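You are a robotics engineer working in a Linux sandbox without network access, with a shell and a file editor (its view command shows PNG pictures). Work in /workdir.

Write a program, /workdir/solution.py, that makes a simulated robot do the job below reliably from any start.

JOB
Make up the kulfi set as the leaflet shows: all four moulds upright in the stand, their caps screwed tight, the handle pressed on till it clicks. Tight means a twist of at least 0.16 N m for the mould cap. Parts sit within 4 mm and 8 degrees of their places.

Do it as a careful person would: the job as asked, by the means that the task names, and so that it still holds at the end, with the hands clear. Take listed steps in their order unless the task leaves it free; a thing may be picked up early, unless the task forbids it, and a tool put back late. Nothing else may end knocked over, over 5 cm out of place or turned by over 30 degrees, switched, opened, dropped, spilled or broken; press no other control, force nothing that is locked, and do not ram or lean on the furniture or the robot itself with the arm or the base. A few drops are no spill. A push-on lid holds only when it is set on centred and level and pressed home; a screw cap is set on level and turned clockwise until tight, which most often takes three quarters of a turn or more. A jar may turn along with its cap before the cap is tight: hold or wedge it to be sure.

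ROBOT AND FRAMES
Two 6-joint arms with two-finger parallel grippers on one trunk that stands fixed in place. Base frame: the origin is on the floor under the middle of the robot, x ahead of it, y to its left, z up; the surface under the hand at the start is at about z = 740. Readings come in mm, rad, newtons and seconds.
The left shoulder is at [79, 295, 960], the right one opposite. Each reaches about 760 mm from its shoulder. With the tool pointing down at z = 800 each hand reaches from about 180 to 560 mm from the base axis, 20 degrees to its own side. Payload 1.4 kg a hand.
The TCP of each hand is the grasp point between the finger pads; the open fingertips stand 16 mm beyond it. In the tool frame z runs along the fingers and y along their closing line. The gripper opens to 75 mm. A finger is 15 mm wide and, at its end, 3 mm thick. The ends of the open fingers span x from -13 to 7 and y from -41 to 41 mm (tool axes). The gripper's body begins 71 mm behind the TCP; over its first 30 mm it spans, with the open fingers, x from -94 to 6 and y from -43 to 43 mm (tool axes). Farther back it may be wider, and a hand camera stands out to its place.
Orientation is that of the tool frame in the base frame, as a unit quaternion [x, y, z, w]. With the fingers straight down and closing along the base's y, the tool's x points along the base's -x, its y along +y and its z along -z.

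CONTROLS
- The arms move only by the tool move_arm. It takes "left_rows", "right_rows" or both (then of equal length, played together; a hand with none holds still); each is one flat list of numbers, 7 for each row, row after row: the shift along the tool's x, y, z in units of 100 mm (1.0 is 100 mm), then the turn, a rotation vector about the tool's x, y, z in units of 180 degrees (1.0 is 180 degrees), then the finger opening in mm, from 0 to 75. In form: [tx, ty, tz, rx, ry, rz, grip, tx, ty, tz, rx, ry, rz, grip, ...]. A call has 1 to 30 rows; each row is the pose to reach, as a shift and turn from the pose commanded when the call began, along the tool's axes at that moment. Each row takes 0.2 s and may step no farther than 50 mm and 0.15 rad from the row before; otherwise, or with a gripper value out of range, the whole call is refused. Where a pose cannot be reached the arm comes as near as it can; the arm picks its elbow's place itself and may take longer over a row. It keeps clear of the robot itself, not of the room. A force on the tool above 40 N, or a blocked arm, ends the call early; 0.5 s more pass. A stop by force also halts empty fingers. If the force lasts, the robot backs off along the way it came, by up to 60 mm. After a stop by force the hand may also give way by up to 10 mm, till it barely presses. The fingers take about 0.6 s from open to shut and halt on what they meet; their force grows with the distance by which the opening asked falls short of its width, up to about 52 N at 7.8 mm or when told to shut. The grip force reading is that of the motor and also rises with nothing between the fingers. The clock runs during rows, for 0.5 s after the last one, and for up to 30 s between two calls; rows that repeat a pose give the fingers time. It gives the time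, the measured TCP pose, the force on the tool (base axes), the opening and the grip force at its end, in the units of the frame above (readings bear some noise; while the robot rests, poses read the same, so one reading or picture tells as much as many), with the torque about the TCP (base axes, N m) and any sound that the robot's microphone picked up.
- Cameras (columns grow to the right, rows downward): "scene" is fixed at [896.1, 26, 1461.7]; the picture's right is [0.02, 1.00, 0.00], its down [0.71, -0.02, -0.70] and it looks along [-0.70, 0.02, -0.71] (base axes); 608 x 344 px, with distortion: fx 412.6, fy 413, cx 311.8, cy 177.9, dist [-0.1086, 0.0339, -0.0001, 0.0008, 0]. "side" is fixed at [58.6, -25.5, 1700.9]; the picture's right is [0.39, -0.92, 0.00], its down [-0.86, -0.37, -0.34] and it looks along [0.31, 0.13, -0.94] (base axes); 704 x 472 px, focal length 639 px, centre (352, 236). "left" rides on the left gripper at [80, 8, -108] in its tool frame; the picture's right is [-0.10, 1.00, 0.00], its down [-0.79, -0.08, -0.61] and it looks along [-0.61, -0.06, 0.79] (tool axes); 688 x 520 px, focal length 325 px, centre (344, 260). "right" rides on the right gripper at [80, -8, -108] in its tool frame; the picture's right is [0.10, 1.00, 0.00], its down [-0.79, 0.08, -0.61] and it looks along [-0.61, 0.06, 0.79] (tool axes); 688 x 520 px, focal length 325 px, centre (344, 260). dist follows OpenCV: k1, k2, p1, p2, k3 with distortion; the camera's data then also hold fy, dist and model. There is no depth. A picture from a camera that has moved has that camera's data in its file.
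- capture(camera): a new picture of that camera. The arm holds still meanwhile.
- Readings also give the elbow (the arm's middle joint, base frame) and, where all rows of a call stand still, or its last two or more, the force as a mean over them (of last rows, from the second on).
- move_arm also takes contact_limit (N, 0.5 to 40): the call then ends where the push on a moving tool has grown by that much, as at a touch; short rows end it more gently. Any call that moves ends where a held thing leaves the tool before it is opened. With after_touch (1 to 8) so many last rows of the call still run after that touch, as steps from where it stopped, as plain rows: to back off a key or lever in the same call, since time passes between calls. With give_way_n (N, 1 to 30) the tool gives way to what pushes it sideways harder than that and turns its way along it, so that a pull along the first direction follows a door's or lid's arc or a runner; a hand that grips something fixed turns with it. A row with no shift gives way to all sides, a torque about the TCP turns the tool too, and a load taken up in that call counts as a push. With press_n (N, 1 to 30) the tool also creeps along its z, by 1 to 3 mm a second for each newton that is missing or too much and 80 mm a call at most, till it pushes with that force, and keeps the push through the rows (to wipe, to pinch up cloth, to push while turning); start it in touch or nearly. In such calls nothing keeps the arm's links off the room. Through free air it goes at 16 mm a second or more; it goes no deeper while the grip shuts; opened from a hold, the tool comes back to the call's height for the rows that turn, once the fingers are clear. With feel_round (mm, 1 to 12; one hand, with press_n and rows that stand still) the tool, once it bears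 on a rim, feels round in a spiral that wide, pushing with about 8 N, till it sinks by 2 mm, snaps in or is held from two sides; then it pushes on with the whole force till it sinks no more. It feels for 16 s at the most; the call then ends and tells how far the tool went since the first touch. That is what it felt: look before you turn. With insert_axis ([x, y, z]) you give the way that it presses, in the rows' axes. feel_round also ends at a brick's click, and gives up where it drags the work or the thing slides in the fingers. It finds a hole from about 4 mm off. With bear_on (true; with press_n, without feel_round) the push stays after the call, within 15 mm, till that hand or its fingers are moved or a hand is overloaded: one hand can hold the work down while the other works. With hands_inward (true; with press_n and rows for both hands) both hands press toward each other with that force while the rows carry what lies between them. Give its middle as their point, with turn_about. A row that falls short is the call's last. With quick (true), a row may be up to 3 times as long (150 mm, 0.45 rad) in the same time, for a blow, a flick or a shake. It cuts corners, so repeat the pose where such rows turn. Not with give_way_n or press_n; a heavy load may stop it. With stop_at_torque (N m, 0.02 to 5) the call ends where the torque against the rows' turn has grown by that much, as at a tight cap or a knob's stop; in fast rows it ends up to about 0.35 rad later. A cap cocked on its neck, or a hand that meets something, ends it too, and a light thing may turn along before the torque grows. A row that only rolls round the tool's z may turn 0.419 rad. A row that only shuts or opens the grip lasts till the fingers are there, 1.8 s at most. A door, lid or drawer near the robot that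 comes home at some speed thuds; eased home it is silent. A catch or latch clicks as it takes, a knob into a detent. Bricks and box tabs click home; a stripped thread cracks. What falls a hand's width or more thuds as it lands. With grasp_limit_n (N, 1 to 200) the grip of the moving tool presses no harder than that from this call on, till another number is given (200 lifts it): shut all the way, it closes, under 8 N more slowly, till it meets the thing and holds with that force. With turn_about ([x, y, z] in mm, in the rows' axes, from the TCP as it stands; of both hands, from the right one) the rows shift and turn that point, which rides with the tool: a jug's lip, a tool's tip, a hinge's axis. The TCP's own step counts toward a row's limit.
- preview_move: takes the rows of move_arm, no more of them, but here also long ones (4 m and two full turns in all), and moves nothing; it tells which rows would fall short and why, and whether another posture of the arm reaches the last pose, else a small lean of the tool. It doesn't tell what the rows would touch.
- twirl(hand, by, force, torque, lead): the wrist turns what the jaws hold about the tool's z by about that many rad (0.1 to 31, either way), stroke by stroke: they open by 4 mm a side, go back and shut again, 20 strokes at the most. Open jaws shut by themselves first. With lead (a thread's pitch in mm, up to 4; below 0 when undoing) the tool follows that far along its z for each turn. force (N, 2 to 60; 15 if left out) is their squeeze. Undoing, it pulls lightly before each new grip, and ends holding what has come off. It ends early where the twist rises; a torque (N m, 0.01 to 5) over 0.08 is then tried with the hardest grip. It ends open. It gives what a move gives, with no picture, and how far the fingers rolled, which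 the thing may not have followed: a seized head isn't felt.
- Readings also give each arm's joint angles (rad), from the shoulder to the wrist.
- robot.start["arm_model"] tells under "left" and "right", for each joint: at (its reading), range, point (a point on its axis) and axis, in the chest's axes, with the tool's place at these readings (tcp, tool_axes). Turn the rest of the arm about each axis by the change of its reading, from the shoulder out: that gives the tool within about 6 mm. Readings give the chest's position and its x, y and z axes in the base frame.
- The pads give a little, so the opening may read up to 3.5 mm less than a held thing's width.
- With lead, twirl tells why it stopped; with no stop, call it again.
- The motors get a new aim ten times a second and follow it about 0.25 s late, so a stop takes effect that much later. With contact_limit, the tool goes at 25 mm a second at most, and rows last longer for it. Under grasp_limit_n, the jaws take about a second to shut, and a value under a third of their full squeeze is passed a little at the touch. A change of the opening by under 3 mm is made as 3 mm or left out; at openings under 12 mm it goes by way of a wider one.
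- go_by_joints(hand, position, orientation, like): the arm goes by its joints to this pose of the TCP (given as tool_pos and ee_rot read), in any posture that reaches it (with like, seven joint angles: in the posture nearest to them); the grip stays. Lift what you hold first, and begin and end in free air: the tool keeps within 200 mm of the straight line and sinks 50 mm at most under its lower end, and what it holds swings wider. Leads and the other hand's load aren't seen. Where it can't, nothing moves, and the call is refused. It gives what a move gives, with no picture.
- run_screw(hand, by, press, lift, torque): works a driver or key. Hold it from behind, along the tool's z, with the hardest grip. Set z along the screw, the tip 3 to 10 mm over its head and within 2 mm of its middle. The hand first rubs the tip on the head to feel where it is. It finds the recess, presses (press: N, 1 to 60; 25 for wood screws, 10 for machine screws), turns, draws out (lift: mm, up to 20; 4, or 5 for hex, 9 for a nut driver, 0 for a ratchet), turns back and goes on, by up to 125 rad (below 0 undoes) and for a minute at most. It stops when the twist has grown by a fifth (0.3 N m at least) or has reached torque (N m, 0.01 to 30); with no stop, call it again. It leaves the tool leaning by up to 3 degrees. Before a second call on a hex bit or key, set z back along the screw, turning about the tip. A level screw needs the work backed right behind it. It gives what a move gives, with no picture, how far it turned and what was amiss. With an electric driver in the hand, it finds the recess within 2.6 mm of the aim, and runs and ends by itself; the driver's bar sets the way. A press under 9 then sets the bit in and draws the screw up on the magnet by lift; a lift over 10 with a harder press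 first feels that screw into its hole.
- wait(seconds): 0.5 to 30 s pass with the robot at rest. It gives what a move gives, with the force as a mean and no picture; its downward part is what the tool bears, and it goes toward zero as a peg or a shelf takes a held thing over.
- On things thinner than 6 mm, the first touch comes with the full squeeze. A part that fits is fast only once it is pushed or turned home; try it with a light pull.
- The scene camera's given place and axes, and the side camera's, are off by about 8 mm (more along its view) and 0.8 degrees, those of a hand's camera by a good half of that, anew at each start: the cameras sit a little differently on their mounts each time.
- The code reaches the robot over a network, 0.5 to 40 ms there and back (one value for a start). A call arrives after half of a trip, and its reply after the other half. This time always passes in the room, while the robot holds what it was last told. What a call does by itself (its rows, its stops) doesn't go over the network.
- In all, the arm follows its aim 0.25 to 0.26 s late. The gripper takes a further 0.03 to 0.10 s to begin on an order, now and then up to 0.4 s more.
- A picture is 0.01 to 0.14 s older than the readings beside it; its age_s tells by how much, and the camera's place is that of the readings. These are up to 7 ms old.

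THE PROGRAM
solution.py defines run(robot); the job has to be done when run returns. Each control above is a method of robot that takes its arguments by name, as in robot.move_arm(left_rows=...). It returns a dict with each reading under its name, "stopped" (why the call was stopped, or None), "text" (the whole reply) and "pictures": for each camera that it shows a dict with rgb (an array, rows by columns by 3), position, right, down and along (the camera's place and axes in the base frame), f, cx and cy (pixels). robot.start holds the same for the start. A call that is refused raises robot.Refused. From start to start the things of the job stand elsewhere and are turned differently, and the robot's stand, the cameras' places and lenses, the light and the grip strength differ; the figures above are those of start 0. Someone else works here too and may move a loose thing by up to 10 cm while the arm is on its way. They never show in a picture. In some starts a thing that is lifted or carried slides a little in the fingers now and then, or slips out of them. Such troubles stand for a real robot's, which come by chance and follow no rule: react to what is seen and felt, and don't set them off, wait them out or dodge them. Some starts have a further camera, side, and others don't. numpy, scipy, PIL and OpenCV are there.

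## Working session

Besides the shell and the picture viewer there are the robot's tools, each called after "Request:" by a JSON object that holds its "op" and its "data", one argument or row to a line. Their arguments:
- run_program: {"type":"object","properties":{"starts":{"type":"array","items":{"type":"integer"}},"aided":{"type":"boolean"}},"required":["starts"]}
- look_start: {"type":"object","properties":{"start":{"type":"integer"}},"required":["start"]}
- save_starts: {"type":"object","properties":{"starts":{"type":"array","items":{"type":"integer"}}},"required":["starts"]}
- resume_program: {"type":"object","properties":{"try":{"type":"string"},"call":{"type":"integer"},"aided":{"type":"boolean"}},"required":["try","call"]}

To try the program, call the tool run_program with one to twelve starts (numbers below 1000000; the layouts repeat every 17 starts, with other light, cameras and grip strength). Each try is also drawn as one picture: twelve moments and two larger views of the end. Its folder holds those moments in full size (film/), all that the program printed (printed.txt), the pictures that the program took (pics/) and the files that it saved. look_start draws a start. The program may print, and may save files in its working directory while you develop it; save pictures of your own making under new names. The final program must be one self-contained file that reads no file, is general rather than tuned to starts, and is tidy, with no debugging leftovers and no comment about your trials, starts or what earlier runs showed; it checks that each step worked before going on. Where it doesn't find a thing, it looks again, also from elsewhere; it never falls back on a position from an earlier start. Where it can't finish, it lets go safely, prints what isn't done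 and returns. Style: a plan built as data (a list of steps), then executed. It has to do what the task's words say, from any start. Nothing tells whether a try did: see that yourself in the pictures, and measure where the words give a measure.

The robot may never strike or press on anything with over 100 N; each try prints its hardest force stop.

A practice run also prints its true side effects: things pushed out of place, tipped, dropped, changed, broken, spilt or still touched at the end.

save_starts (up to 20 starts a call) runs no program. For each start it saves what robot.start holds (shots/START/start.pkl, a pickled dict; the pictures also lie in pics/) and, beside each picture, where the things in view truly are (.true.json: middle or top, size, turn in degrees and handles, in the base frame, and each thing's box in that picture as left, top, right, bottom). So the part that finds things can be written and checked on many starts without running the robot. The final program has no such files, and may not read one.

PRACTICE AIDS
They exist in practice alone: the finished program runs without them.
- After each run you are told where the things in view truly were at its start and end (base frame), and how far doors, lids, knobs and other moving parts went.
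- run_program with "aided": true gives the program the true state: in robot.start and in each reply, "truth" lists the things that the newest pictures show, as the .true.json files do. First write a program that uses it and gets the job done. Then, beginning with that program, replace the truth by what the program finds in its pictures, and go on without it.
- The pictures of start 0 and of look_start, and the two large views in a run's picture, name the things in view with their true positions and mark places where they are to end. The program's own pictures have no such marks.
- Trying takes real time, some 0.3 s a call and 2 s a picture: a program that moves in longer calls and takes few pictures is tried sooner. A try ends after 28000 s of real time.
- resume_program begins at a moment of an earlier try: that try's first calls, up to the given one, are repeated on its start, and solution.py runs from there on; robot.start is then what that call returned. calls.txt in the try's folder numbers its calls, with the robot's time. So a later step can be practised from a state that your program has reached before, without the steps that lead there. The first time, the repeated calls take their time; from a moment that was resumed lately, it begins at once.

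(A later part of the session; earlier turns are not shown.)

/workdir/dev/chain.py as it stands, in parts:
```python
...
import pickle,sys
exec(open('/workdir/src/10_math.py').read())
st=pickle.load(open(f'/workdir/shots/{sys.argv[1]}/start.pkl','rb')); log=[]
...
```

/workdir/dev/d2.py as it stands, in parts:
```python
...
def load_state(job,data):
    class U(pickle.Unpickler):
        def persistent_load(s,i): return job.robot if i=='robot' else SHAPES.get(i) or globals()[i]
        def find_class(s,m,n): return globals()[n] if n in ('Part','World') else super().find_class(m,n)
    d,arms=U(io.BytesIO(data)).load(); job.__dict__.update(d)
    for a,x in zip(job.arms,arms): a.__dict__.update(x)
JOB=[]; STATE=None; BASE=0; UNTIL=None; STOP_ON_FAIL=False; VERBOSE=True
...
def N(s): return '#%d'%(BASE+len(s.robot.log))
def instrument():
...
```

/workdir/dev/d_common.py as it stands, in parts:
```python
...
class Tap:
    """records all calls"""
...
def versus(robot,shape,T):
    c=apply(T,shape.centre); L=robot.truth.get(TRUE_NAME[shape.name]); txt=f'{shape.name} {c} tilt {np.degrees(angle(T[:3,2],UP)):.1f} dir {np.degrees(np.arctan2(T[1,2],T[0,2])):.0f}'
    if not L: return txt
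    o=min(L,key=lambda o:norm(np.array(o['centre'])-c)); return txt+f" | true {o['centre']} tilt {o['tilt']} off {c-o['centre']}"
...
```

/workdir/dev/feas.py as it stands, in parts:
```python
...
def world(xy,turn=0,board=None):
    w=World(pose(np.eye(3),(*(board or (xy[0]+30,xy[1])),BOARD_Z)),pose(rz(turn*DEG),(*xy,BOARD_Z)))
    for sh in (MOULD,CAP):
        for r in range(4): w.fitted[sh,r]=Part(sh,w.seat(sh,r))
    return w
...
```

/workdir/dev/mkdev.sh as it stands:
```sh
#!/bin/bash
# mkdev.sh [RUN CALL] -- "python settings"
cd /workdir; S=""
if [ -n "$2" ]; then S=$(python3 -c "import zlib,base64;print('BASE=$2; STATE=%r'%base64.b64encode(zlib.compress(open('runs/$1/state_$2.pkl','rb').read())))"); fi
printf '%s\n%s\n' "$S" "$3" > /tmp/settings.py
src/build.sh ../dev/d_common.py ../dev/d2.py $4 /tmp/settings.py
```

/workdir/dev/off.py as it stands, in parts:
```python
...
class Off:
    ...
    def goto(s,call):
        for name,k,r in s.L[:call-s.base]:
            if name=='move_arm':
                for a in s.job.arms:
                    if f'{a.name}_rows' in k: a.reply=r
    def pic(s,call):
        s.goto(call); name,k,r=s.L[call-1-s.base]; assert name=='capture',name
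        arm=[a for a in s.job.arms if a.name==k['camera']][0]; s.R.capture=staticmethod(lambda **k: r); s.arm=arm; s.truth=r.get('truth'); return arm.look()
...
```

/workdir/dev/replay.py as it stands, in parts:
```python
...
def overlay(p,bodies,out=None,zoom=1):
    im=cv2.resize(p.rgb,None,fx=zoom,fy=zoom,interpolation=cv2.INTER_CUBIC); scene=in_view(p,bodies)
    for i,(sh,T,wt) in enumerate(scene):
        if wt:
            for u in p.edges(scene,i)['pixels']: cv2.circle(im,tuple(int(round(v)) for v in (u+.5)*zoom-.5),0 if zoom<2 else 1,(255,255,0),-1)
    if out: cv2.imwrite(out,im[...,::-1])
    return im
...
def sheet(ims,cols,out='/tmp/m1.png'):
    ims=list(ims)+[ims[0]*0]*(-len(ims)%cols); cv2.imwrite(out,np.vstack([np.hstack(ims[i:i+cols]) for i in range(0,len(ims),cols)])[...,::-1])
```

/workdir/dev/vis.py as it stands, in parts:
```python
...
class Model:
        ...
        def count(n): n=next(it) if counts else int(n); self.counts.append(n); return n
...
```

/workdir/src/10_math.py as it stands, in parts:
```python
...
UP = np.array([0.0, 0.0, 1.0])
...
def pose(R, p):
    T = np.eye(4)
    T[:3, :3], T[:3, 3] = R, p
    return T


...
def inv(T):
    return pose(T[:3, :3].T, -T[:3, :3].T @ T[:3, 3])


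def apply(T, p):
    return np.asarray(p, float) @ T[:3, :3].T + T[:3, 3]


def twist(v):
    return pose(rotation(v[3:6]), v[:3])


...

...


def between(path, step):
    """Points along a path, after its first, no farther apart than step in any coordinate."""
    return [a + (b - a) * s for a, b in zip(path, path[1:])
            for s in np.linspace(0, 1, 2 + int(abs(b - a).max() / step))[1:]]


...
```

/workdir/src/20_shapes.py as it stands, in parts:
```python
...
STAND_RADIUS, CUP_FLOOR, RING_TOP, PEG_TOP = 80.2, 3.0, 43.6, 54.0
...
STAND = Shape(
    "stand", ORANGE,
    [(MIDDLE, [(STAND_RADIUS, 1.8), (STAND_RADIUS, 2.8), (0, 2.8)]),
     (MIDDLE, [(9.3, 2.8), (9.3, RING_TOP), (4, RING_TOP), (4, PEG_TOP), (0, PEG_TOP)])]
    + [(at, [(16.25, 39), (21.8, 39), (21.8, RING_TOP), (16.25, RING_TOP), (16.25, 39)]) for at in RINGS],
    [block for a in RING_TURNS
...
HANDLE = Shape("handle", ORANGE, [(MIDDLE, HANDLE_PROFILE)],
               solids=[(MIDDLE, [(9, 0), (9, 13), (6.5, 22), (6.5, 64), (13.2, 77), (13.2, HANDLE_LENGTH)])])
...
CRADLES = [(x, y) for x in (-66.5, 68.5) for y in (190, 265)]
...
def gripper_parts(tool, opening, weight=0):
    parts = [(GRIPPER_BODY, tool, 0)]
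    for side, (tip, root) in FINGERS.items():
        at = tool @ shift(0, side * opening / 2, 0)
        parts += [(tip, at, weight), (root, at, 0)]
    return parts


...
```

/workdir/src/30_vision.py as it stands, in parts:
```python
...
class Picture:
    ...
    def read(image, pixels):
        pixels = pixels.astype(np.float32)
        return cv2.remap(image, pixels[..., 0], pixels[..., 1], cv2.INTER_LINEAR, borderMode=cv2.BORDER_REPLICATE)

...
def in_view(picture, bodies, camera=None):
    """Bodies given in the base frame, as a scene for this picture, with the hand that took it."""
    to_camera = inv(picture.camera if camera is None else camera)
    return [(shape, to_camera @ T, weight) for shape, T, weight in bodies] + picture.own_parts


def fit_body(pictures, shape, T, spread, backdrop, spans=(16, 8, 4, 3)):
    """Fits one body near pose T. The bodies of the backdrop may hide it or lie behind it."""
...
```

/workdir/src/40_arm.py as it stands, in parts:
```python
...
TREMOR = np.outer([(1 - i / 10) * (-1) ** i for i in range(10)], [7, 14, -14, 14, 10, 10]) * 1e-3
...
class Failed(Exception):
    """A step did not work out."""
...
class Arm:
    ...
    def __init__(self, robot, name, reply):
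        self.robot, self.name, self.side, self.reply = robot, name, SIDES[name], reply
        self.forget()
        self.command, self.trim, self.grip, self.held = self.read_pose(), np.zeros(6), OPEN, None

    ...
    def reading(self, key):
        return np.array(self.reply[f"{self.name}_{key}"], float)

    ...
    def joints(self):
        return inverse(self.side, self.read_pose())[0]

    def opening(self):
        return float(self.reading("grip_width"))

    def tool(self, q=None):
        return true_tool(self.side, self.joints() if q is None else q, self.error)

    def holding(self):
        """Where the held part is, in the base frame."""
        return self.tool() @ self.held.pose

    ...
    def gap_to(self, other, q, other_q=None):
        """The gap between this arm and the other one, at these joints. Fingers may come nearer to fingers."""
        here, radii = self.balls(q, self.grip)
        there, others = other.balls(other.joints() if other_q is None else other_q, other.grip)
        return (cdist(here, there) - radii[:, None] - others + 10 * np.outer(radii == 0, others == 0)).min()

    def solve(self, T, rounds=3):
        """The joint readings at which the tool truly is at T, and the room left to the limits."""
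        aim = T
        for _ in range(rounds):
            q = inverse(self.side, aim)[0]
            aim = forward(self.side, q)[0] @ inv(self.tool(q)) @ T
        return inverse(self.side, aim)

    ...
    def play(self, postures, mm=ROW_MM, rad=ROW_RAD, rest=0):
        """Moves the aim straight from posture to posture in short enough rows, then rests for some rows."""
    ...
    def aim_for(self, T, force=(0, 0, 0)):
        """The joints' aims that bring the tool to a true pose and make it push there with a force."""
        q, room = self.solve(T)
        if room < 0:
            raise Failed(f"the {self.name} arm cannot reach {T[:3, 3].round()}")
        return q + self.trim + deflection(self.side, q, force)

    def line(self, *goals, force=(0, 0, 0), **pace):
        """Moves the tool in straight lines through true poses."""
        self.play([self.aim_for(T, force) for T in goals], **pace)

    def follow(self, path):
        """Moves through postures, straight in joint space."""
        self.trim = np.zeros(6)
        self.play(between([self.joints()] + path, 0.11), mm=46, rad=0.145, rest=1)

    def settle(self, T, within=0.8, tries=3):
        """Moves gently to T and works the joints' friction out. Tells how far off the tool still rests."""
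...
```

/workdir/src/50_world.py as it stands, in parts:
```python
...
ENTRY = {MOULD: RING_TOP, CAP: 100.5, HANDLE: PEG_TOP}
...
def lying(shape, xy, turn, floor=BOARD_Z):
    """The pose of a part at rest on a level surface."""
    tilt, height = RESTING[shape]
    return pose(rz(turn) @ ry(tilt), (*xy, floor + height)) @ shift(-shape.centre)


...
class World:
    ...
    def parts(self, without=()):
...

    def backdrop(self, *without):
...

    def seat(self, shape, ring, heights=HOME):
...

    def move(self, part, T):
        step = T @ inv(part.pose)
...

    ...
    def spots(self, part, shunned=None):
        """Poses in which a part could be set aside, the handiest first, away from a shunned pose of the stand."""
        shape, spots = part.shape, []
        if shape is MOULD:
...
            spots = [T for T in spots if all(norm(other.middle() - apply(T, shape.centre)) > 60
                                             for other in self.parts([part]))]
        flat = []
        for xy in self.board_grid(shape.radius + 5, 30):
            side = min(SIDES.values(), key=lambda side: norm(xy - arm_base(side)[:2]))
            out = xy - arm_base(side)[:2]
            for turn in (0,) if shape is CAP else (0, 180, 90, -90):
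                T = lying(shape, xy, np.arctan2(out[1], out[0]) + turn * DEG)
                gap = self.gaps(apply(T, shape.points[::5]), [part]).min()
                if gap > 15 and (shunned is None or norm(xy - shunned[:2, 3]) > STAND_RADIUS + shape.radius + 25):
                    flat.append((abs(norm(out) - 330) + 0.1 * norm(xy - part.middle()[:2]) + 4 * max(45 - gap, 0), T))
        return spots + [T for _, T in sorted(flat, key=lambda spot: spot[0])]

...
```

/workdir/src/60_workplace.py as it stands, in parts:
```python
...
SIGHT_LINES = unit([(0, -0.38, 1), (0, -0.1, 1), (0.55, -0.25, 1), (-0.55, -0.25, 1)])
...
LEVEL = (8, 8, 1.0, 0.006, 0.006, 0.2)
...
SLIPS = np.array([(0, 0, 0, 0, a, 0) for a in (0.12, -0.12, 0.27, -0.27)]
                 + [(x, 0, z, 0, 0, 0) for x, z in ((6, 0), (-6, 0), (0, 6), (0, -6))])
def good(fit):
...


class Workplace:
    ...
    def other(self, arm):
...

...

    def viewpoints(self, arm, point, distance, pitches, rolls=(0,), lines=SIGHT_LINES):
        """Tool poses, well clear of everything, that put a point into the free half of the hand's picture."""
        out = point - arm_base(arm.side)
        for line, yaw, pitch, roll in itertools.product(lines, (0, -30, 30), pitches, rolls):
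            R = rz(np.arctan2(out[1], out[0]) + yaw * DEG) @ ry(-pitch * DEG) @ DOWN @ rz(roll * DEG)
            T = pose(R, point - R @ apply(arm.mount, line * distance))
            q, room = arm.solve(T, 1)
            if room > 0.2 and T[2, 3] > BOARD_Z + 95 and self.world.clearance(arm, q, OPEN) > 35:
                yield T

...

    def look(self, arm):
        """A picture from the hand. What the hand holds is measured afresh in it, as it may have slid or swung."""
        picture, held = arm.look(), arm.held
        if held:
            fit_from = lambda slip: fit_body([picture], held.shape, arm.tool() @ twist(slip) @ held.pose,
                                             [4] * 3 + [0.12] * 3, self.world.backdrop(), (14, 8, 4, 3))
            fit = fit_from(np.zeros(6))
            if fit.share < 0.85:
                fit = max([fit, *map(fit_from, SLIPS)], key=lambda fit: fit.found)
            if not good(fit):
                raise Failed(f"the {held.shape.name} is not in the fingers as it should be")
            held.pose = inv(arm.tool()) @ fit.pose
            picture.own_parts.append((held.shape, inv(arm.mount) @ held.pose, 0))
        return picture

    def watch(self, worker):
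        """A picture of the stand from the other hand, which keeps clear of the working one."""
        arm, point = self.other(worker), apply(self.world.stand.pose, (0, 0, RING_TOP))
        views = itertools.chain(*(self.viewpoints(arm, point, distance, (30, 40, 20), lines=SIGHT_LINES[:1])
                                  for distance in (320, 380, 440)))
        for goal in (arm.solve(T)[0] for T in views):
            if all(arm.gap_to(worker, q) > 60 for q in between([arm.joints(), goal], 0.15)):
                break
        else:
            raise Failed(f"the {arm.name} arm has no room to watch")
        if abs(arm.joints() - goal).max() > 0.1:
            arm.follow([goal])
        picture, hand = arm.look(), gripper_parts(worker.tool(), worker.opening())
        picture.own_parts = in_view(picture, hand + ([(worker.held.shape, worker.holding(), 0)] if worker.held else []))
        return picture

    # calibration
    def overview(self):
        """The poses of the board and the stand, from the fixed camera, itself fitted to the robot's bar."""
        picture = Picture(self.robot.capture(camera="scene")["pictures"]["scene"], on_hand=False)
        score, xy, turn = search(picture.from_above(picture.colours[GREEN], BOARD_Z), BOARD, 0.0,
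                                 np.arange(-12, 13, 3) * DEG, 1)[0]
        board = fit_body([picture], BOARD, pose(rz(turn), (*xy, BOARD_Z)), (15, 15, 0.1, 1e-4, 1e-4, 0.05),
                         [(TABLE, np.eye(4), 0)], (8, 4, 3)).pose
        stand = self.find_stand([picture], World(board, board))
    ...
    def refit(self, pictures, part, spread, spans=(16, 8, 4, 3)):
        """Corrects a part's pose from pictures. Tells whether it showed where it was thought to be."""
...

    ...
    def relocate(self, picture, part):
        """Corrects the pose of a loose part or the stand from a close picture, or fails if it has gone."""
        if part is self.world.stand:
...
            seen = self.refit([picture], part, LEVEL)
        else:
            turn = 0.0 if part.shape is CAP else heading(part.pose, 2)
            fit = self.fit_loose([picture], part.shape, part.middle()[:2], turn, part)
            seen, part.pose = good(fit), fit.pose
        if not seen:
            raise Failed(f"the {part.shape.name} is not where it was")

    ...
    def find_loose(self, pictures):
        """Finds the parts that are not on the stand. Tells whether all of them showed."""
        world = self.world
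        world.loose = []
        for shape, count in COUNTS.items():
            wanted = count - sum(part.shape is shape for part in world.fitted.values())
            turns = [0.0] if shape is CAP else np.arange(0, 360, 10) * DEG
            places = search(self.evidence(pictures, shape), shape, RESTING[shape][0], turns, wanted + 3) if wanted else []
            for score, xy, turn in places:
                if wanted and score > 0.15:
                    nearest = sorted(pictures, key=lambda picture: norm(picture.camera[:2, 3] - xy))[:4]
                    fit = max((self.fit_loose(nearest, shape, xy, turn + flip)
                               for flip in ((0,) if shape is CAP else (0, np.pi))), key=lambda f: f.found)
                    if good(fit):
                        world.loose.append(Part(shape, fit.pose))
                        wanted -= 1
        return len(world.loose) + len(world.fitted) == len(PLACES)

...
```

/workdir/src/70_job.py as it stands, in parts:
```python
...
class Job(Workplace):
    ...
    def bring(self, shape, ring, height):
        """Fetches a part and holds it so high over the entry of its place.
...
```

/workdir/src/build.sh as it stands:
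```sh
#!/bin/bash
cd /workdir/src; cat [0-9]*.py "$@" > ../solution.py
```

View /workdir/runs/029_start0/film.png

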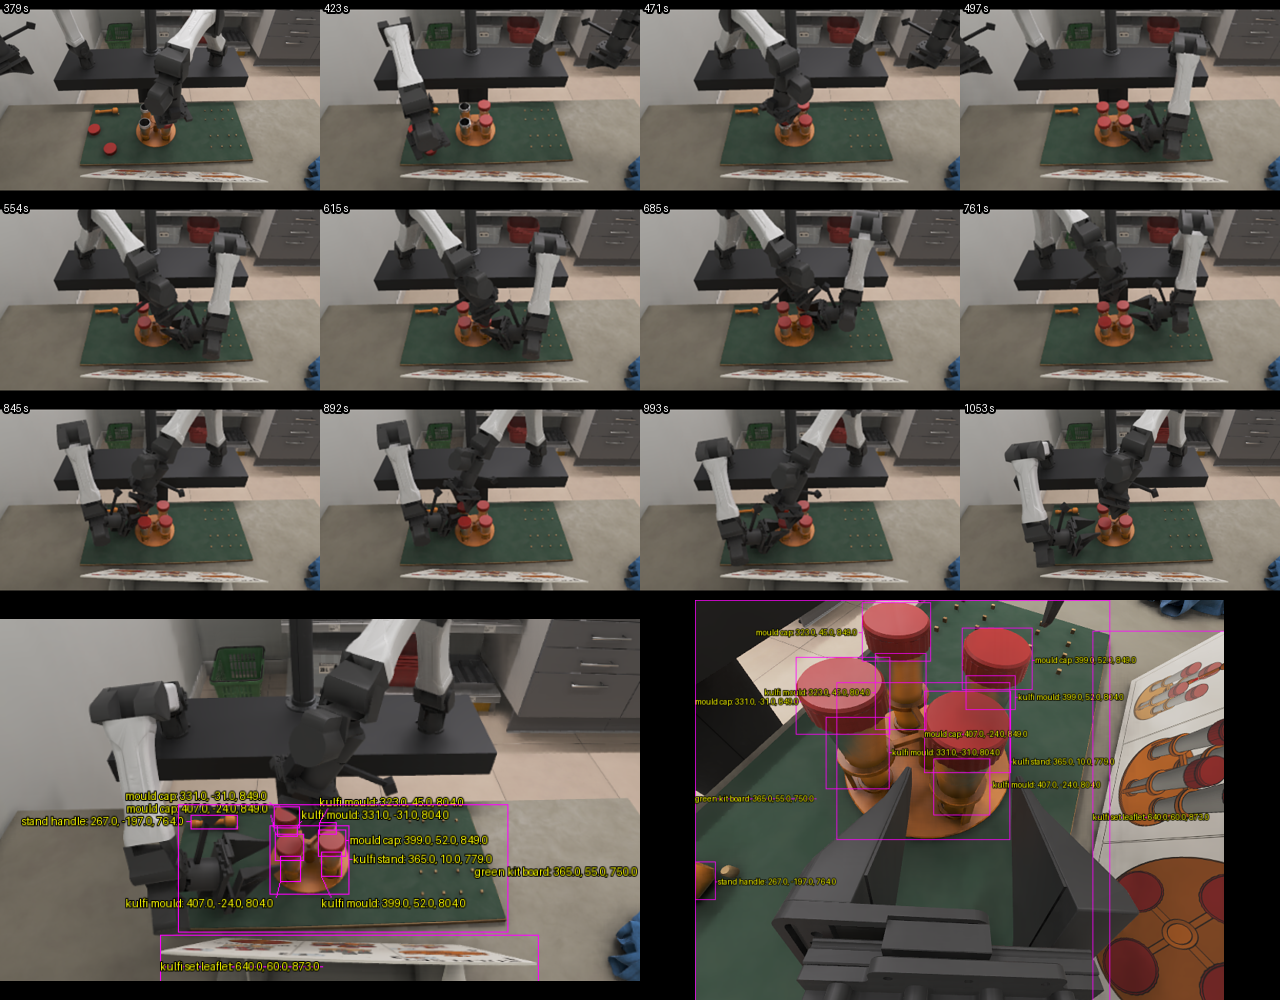

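```bash
cd /workdir && sed -i 's/HOOK_TILT, HOOK_PULL, CAP_BORE = 15, 2.0, 20.4/HOOK_TILT, HOOK_PULL, CAP_BORE = 15, 1.4, 20.4/' src/70_job.py && python3 - <<'EOF'
def sub(p,a,b):
    s=open(p).read(); assert s.count(a)==1,(p,a); open(p,'w').write(s.replace(a,b))
sub('src/60_workplace.py','''            seen = self.refit([picture], part, LEVEL)
''','''            self.world.move(part, lying(STAND, part.pose[:2, 3], heading(part.pose)))
            seen = self.refit([picture], part, LEVEL)
''')
sub('src/70_job.py','''        world.move(stand, lying(STAND, stand.pose[:2, 3], np.arctan2(*stand.pose[1::-1, 0])))
''','')
sub('src/50_world.py','''            heading = np.arctan2(*self.board.pose[1::-1, 0])
            spots = [lying(shape, apply(self.board.pose, (*at, 0))[:2], heading) for at in CRADLES]''','''            spots = [lying(shape, apply(self.board.pose, (*at, 0))[:2], heading(self.board.pose)) for at in CRADLES]''')
sub('src/10_math.py','''def between(path, step):''','''def heading(T, axis=0):
    return np.arctan2(T[1, axis], T[0, axis])


def between(path, step):''')
sub('src/60_workplace.py','np.arctan2(*part.pose[1::-1, 2])','heading(part.pose, 2)')
EOF
dev/mkdev.sh 029_start0 610 "STOP_ON_FAIL=True"
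```

```text
(no output)
```

Request:
{"op": "resume_program", "data": {
  "try": "029_start0",
  "call": 610,
  "aided": true
}}

```text
start 0: the program ran to its end; ended at 1120 s after 23 calls; force stops 0; side effects: kulfi handle is still touched; picture: runs/030_start0/film.png
truly, at the start (base frame, mm): kulfi mould middle [298.0, 245.0, 768.0], turned -90.0 degrees; kulfi mould middle [298.0, 320.0, 768.0], turned -90.0 degrees; kulfi mould middle [433.0, 245.0, 768.0], turned -90.0 degrees; kulfi mould middle [433.0, 320.0, 768.0], turned -90.0 degrees; mould cap middle [282.0, 121.0, 760.0], turned 65.0 degrees; mould cap middle [363.0, -234.0, 760.0], turned -110.0 degrees; mould cap middle [456.0, -157.0, 760.0], turned 74.0 degrees; mould cap middle [289.0, -102.0, 760.0], turned 138.0 degrees; stand handle middle [266.0, -197.0, 763.0], turned -87.0 degrees; green kit board middle [365.0, 55.0, 750.0], turned -90.0 degrees; kulfi stand middle [415.0, 55.0, 779.0], turned -90.0 degrees; kulfi set leaflet middle [640.0, 60.0, 873.0], turned -94.0 degrees
truly, at the end (base frame, mm): kulfi mould middle [400.0, 50.0, 804.0], turned -108.0 degrees; kulfi mould middle [407.0, -26.0, 804.0], turned -148.0 degrees; kulfi mould middle [332.0, -33.0, 804.0], turned -171.0 degrees; kulfi mould middle [324.0, 43.0, 804.0], turned -178.0 degrees; mould cap middle [324.0, 43.0, 849.0], turned 144.0 degrees; mould cap middle [407.0, -26.0, 849.0], turned 16.0 degrees; mould cap middle [332.0, -33.0, 849.0], turned -88.0 degrees; mould cap middle [400.0, 50.0, 849.0], turned 66.0 degrees; stand handle middle [358.0, -4.0, 845.0], turned -78.0 degrees; kulfi stand middle [366.0, 8.0, 779.0], turned -85.0 degrees; green kit board middle [365.0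, 55.0, 750.0], turned -90.0 degrees; kulfi set leaflet middle [640.0, 60.0, 873.0], turned -94.0 degrees
#610 == set the handle on  (real 0, busy 0, t 0)
     #615 seen handle [ 266.4 -198.7  763.4] tilt 87.3 dir 93 | true [267.0, -197.0, 764.0] tilt 87 off [-0.6 -1.7 -0.6]
     #617 settle 0.8 [ 264.3 -155.1  792.2] trim [-2.4 -6.6  5.4 -1.2  3.1 -2.4]
     #618 settle 0.7 [ 264.6 -160.9  771. ] trim [-2.4 -6.6  5.4 -1.2  3.1 -2.4]
     #619 shut handle right 25.6 [ 269.6 -158.5  770.9] z [  3.  -23.6 -86.8]
     #621 held handle [ 267.6 -185.8  810. ] tilt 89.2 dir 90 | true [268.0, -184.0, 810.0] tilt 88 off [-0.4 -1.8 -0. ] in tool [35.9  2.4 17.1] [-54.8  -3.5 -16.2]
     #623 held handle [364.3  22.  870.3] tilt 11.0 dir -97 | true [363.0, 10.0, 869.0] tilt 1 off [ 1.3 12.   1.3] in tool [31.7  2.8 25.5] [-50.7  -3.7 -26.3]
     #625 seen stand [366.3   9.9 779.9] tilt 0.0 dir -4 | true [366.0, 9.0, 779.0] tilt 0 off [0.3 0.9 0.9]
     #628 settle 0.5 [365.2   2.  900.7] trim [ -6.5 -10.1   1.8   5.4  -6.4  -6.3]
     #629 sunk 10.4 3 F [-0.4  0.2  2.2] tilt 2.9
     #630 sunk 11.2 10 F [0.2 0.8 9.9] tilt 3.5
     #631 sunk 13.0 18 F [-0.9  0.1 16.6] tilt 4.6
     #632 sunk 17.3 26 F [ 0.9  3.4 21.5] tilt 6.0
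    >> 23 stopped in row 10 (right hand): the arm was blocked; the commanded pose is now the measured one
#633 FAILED at ['set_handle', 'line', 'play', 'send']
<run_path>.Failed: the right arm stopped: stopped in row 10 (right hand): the arm was blocked; the commanded pose is now the measured one
end real 89 calls 23
```

```bash
cd /workdir && sed -i "s/self\.reply = r//" /dev/null; python3 - <<'EOF'
import re
p='dev/off.py'; s=open(p).read()
s=s.replace("""                for a in s.job.arms:
                    if f'{a.name}_rows' in k: a.reply=r""","""                s.job.arms[0].reply.update(r)""")
open(p,'w').write(s)
EOF
cat > /tmp/a.py <<'EOF'
exec(open('/workdir/dev/off.py').read())
J=Off('030_start0',617,610); w=J.world; h=[p for p in w.loose if p.shape is HANDLE][0]
p=J.pic(615); a=overlay(p,[(HANDLE,h.pose,1)])
J=Off('030_start0',628,610); held=J.job.arms[1].held
p=J.pic(621); b=overlay(p,[])
p=J.pic(623); c=overlay(p,[(HANDLE,J.arm.holding(),1)]+[(x.shape,x.pose,1) for x in J.world.parts()])
p=J.pic(625); d=overlay(p,[(HANDLE,J.job.arms[1].holding(),1)]+[(x.shape,x.pose,1) for x in J.world.parts()])
sheet([a,b,c,d],2)
EOF
python3 /tmp/a.py
```

```text
sed: couldn't edit /dev/null: not a regular file
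```

View /tmp/m1.png

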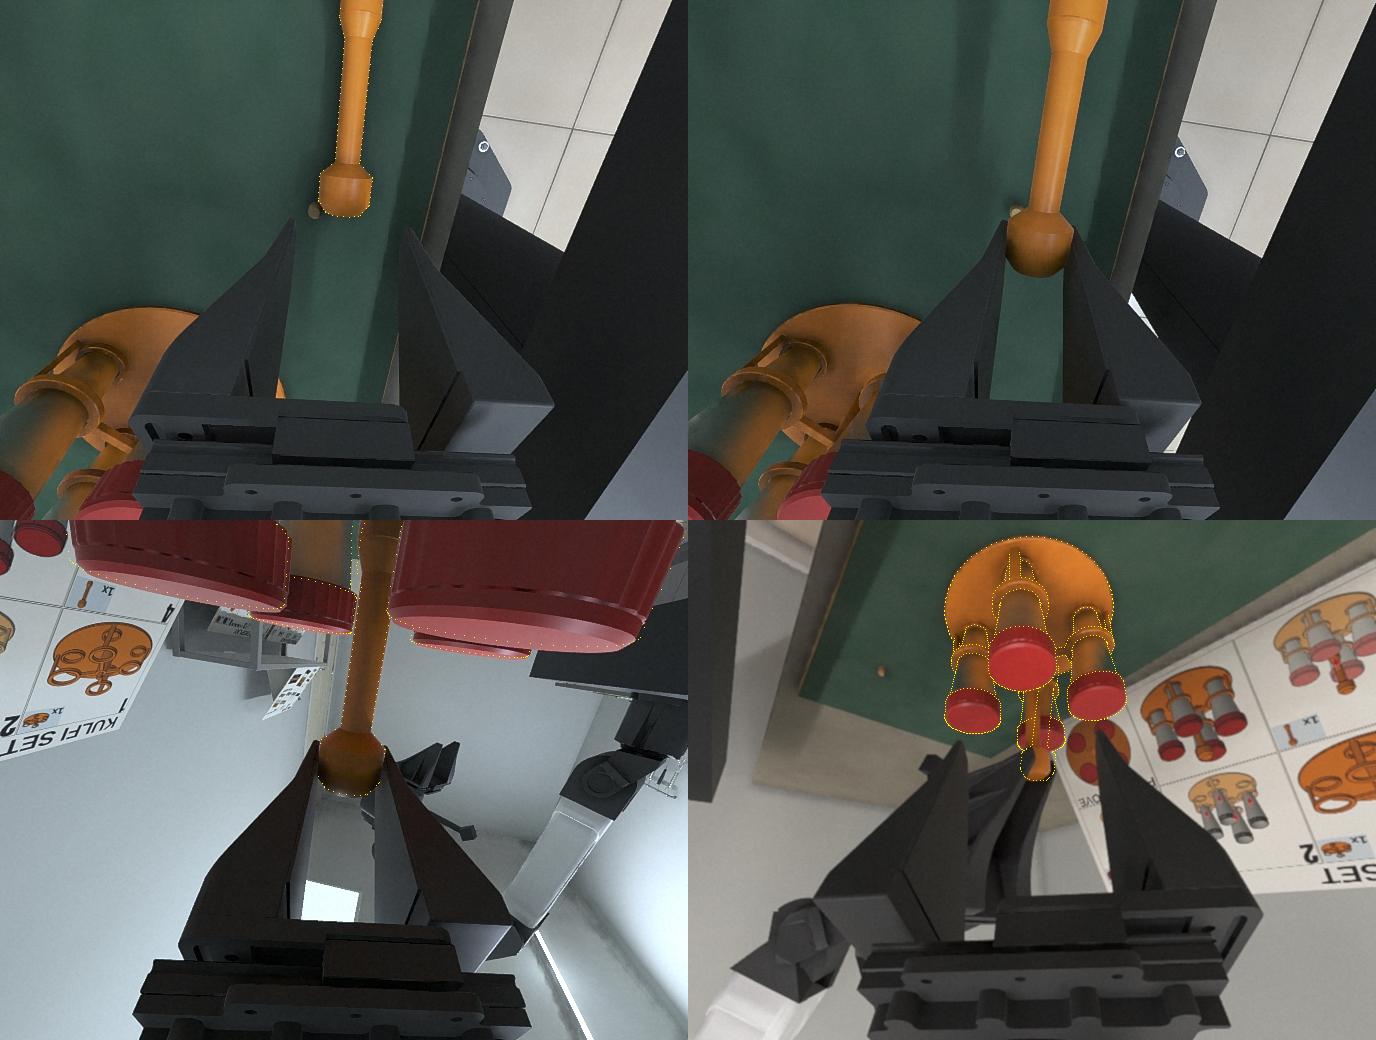

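```bash
cd /workdir && python3 - <<'EOF'
def sub(p,a,b):
    s=open(p).read(); assert s.count(a)==1,(p,a); open(p,'w').write(s.replace(a,b))
W='src/60_workplace.py'
sub(W,'def viewpoints(self, arm, point, distance, pitches, rolls=(0,), lines=SIGHT_LINES):','def viewpoints(self, arm, point, distance, pitches, rolls=(0,), lines=SIGHT_LINES, yaws=(0, -30, 30)):')
sub(W,'itertools.product(lines, (0, -30, 30), pitches, rolls)','itertools.product(lines, yaws, pitches, rolls)')
s=open(W).read()
old=s[s.index("    def watch(self, worker):"):s.index("    # calibration")]
new='''    def watch(self, worker, yaws=(0, -30, 30)):
        """A picture of the stand from the other hand, which keeps clear of the working one."""
        arm, point = self.other(worker), apply(self.world.stand.pose, (0, 0, RING_TOP))
        views = itertools.chain(*(self.viewpoints(arm, point, distance, (30, 40, 20), lines=SIGHT_LINES[:1], yaws=[yaw])
                                  for yaw in yaws for distance in (320, 380, 440)))
        for goal in (arm.solve(T)[0] for T in views):
            if all(arm.gap_to(worker, q) > 60 for q in between([arm.joints(), goal], 0.15)):
                break
        else:
            raise Failed(f"the {arm.name} arm has no room to watch")
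        if abs(arm.joints() - goal).max() > 0.1:
            arm.follow([goal])
        picture, hand = arm.look(), gripper_parts(worker.tool(), worker.opening())
        picture.own_parts = in_view(picture, ([(worker.held.shape, worker.holding(), 0)] if worker.held else []) + hand)
        return picture

    def pinpoint(self, worker):
        """Measures the held part against the stand itself, in pictures from two sides by the other hand."""
        world, held = self.world, worker.held
        pictures = [self.watch(worker, way * np.array([40, 25, 10, -5]) + 10 * worker.side) for way in (1, -1)]
        self.relocate(pictures[-1], world.stand)
        for picture in pictures:
            fit = fit_body([picture], STAND, world.stand.pose, [3] * 3 + [0.015] * 3, world.backdrop(world.stand))
            picture.camera = world.stand.pose @ inv(fit.pose) @ picture.camera
            del picture.own_parts[0]
        fit = self.fit_held(pictures, worker)
        held.pose = inv(worker.tool()) @ fit.pose

'''
s=s.replace(old,new)
old=s[s.index("    def look(self, arm):"):s.index("    def watch(self")]
new='''    def fit_held(self, pictures, arm):
        """Fits what a hand holds, which may have slid or swung in the fingers."""
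        held = arm.held
        fit_from = lambda slip: fit_body(pictures, held.shape, arm.tool() @ twist(slip) @ held.pose,
                                         [4] * 3 + [0.12] * 3, self.world.backdrop(), (14, 8, 4, 3))
        fit = fit_from(np.zeros(6))
        if fit.share < 0.85:
            slipped = max(map(fit_from, SLIPS), key=lambda fit: fit.found)
            fit = slipped if slipped.found > 1.08 * fit.found else fit
        if not good(fit):
            raise Failed(f"the {held.shape.name} is not in the fingers as it should be")
        held.pose = inv(arm.tool()) @ fit.pose

    def look(self, arm):
        """A picture from the hand, in which what the hand holds is measured afresh."""
        picture = arm.look()
        if arm.held:
            self.fit_held([picture], arm)
            picture.own_parts.append((arm.held.shape, inv(arm.mount) @ arm.held.pose, 0))
        return picture

'''
s=s.replace(old,new).replace('''        fit = self.fit_held(pictures, worker)
        held.pose = inv(worker.tool()) @ fit.pose
''','''        self.fit_held(pictures, worker)
''').replace("world, held = self.world, worker.held\n        pictures = [self.watch","world = self.world\n        pictures = [self.watch")
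open(W,'w').write(s)
EOF
cat > dev/d3.py <<'EOF'
def run(robot):
    robot=Tap(robot); instrument(); job=_Job(robot); JOB.append(job); load_state(job,zlib.decompress(base64.b64decode(STATE))); w=job.world
    try:
        arm,over=job.bring(HANDLE,None,60)
        def st(tag,pic=True):
            if pic: robot.capture(camera='scene')
            H=arm.holding(); rel=inv(w.seat(HANDLE,None,ENTRY))@H
            print(N(job),tag,'end rel',rel[:3,3],np.degrees(rel[:2,2]),versus(robot,HANDLE,H),versus(robot,STAND,w.stand.pose),arm.reading('ft_force'))
        arm.settle(over(60)); st('before',False); job.pinpoint(arm); st('pin',False)
        arm.settle(over(60),.5); job.pinpoint(arm); st('pin2',False)
        arm.settle(over(7),.5,4); st('hover')
        arm.line(over(-2),force=-1.5*UP,mm=3,rest=1); st('touch')
        for k in range(3):
            aim=arm.aim_for(over(-2),-2*UP); arm.play([aim,*(aim+TREMOR),aim],mm=12,rest=1); st('tremor')
    except Exception: traceback.print_exc()
    pickle.dump(robot.log,open('log.pkl','wb'))
EOF
dev/mkdev.sh 029_start0 610 "" ../dev/d3.py
```

```text
(no output)
```

Request:
{"op": "resume_program", "data": {
  "try": "029_start0",
  "call": 610,
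  "aided": true
}}

```text
start 0: the program ran to its end; ended at 1146 s after 37 calls; force stops 0; side effects: kulfi handle is still touched; picture: runs/031_start0/film.png
truly, at the start (base frame, mm): kulfi mould middle [298.0, 245.0, 768.0], turned -90.0 degrees; kulfi mould middle [298.0, 320.0, 768.0], turned -90.0 degrees; kulfi mould middle [433.0, 245.0, 768.0], turned -90.0 degrees; kulfi mould middle [433.0, 320.0, 768.0], turned -90.0 degrees; mould cap middle [282.0, 121.0, 760.0], turned 65.0 degrees; mould cap middle [363.0, -234.0, 760.0], turned -110.0 degrees; mould cap middle [456.0, -157.0, 760.0], turned 74.0 degrees; mould cap middle [289.0, -102.0, 760.0], turned 138.0 degrees; stand handle middle [266.0, -197.0, 763.0], turned -87.0 degrees; green kit board middle [365.0, 55.0, 750.0], turned -90.0 degrees; kulfi stand middle [415.0, 55.0, 779.0], turned -90.0 degrees; kulfi set leaflet middle [640.0, 60.0, 873.0], turned -94.0 degrees
truly, at the end (base frame, mm): kulfi mould middle [400.0, 49.0, 804.0], turned -108.0 degrees; kulfi mould middle [407.0, -27.0, 804.0], turned -147.0 degrees; kulfi mould middle [331.0, -34.0, 804.0], turned -171.0 degrees; kulfi mould middle [323.0, 41.0, 804.0], turned -178.0 degrees; mould cap middle [323.0, 41.0, 849.0], turned 144.0 degrees; mould cap middle [407.0, -27.0, 849.0], turned 17.0 degrees; mould cap middle [331.0, -34.0, 849.0], turned -88.0 degrees; mould cap middle [400.0, 49.0, 849.0], turned 66.0 degrees; stand handle middle [365.0, 8.0, 847.0], turned -86.0 degrees; kulfi stand middle [365.0, 7.0, 779.0], turned -85.0 degrees; green kit board middle [365.0, 55.0, 750.0], turned -90.0 degrees; kulfi set leaflet middle [640.0, 60.0, 873.0], turned -94.0 degrees
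.6 953.3] trim [ -7.7 -10.4  -0.1   6.2  -8.4  -3.1]
#625 before end rel [-0.1  0.4 60.4] [-0.1 -0.1] handle [364.9  11.9 915.4] tilt 0.2 dir -17 | true [365.0, 10.0, 915.0] tilt 2 off [-0.1  1.9  0.4] stand [364.5  11.5 780.2] tilt 0.3 dir 8 | true [367.0, 9.0, 779.0] tilt 0 off [-2.5  2.5  1.2] [-0.9  0.1 -0.5]
     #629 seen stand [367.1  10.3 780.1] tilt 0.0 dir -61 | true [367.0, 9.0, 779.0] tilt 0 off [0.1 1.3 1.1]
#629 pin end rel [ 0.7  1.7 59.8] [-1.6 -1.2] handle [366.5  10.9 914.7] tilt 2.0 dir -136 | true [365.0, 10.0, 915.0] tilt 3 off [ 1.5  0.9 -0.3] stand [367.1  10.3 780.1] tilt 0.0 dir -61 | true [367.0, 9.0, 779.0] tilt 0 off [0.1 1.3 1.1] [-0.4  0.2 -0.7]
     #630 settle 0.5 [365.4   5.2 954.1] trim [ -7.7 -10.4  -0.1   6.2  -8.4  -3.1]
     #634 seen stand [367.5  10.5 780.2] tilt 0.0 dir -133 | true [367.0, 9.0, 779.0] tilt 0 off [0.5 1.5 1.2]
#634 pin2 end rel [ 1.4 -0.6 60.1] [-0.3 -0. ] handle [368.6   9.9 915.1] tilt 0.4 dir -169 | true [367.0, 8.0, 915.0] tilt 1 off [1.6 1.9 0.1] stand [367.5  10.5 780.2] tilt 0.0 dir -133 | true [367.0, 9.0, 779.0] tilt 0 off [0.5 1.5 1.2] [-0.4  0.5 -0.7]
     #638 settle 1.8 [364.8   6.  901.3] trim [-5.6 -9.3 -0.2  7.7 -7.9 -3.7]
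#639 hover end rel [0.5 0.6 8.8] [-0.2 -0.2] handle [367.8  10.9 863.8] tilt 0.3 dir -135 | true [367.0, 9.0, 864.0] tilt 1 off [ 0.8  1.9 -0.2] stand [367.5  10.5 780.2] tilt 0.0 dir -133 | true [367.0, 9.0, 779.0] tilt 0 off [0.5 1.5 1.2] [-1.   0.4  0.1]
#641 touch end rel [-2.7 -0.3 -1.6] [0.7 0.2] handle [365.5  10.2 853.4] tilt 0.7 dir 20 | true [365.0, 8.0, 854.0] tilt 0 off [ 0.5  2.2 -0.6] stand [367.5  10.5 780.2] tilt 0.0 dir -133 | true [367.0, 9.0, 779.0] tilt 0 off [0.5 1.5 1.2] [-0.9 -1.8  2.7]
#643 tremor end rel [-1.7 -1.5 -6.5] [0.6 0.7] handle [366.5   9.4 848.5] tilt 0.9 dir 54 | true [365.0, 9.0, 849.0] tilt 1 off [ 1.5  0.4 -0.5] stand [367.5  10.5 780.2] tilt 0.0 dir -133 | true [366.0, 8.0, 779.0] tilt 0 off [1.5 2.5 1.2] [0.7 0.  1. ]
#645 tremor end rel [-1.8 -2.3 -7.4] [0.7 0.8] handle [366.5   8.8 847.6] tilt 1.1 dir 57 | true [365.0, 8.0, 848.0] tilt 1 off [ 1.5  0.8 -0.4] stand [367.5  10.5 780.2] tilt 0.0 dir -133 | true [366.0, 8.0, 779.0] tilt 0 off [1.5 2.5 1.2] [ 0.1  1.5 -0.5]
#647 tremor end rel [-2.5 -3.1 -8.3] [0.9 0.9] handle [366.    8.  846.7] tilt 1.3 dir 51 | true [365.0, 8.0, 847.0] tilt 1 off [ 1.   0.  -0.3] stand [367.5  10.5 780.2] tilt 0.0 dir -133 | true [365.0, 7.0, 779.0] tilt 0 off [2.5 3.5 1.2] [ 2.1  3.8 -3.6]
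```

```bash
cd /workdir; ls; ls dev src runs; wc -l src/*.py; cat src/build.sh; cat dev/mkdev.sh
```

```text
dev
pics
runs
shots
solution.py
src
start0
dev:
ba.py
ba2.py
base0.py
cal0.py
cal1.pkl
cal1.py
cal2.py
calls.py
chain.py
cmd.py
d1.py
d2.py
d3.py
d_common.py
dbg.py
dry.py
e1.py
e2.py
e3.py
e4.py
env.py
feas.py
fing.py
geo.json
geo.py
hold.py
hold2.py
kin.py
lib.py
mk.sh
mkdev.sh
mont.py
mounts.pkl
off.py
p1.py
p2.py
precal.py
reach.py
replay.py
stiff.py
stiff2.py
t1.py
vis.py

runs:
002_start2
003_start0
004_start0
005_start2
006_start0
006_start13
007_start0
008_start0
009_start0
010_start0
011_start0
012_start0
013_start0
014_start0
015_start0
016_start0
016_start1
017_start0
018_start0
019_start0
020_start0
021_start0
022_start0
023_start0
024_start0
025_start0
026_start0
027_start0
028_start0
029_start0
030_start0
031_start0

src:
10_math.py
20_shapes.py
30_vision.py
40_arm.py
50_world.py
60_workplace.py
70_job.py
90_run.py
build.sh
  180 src/10_math.py
  173 src/20_shapes.py
  223 src/30_vision.py
  176 src/40_arm.py
  226 src/50_world.py
  296 src/60_workplace.py
  363 src/70_job.py
   50 src/90_run.py
 1687 total
#!/bin/bash
cd /workdir/src; cat [0-9]*.py "$@" > ../solution.py
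#!/bin/bash
# mkdev.sh [RUN CALL] -- "python settings"
cd /workdir; S=""
if [ -n "$2" ]; then S=$(python3 -c "import zlib,base64;print('BASE=$2; STATE=%r'%base64.b64encode(zlib.compress(open('runs/$1/state_$2.pkl','rb').read())))"); fi
printf '%s\n%s\n' "$S" "$3" > /tmp/settings.py
src/build.sh ../dev/d_common.py ../dev/d2.py $4 /tmp/settings.py
```

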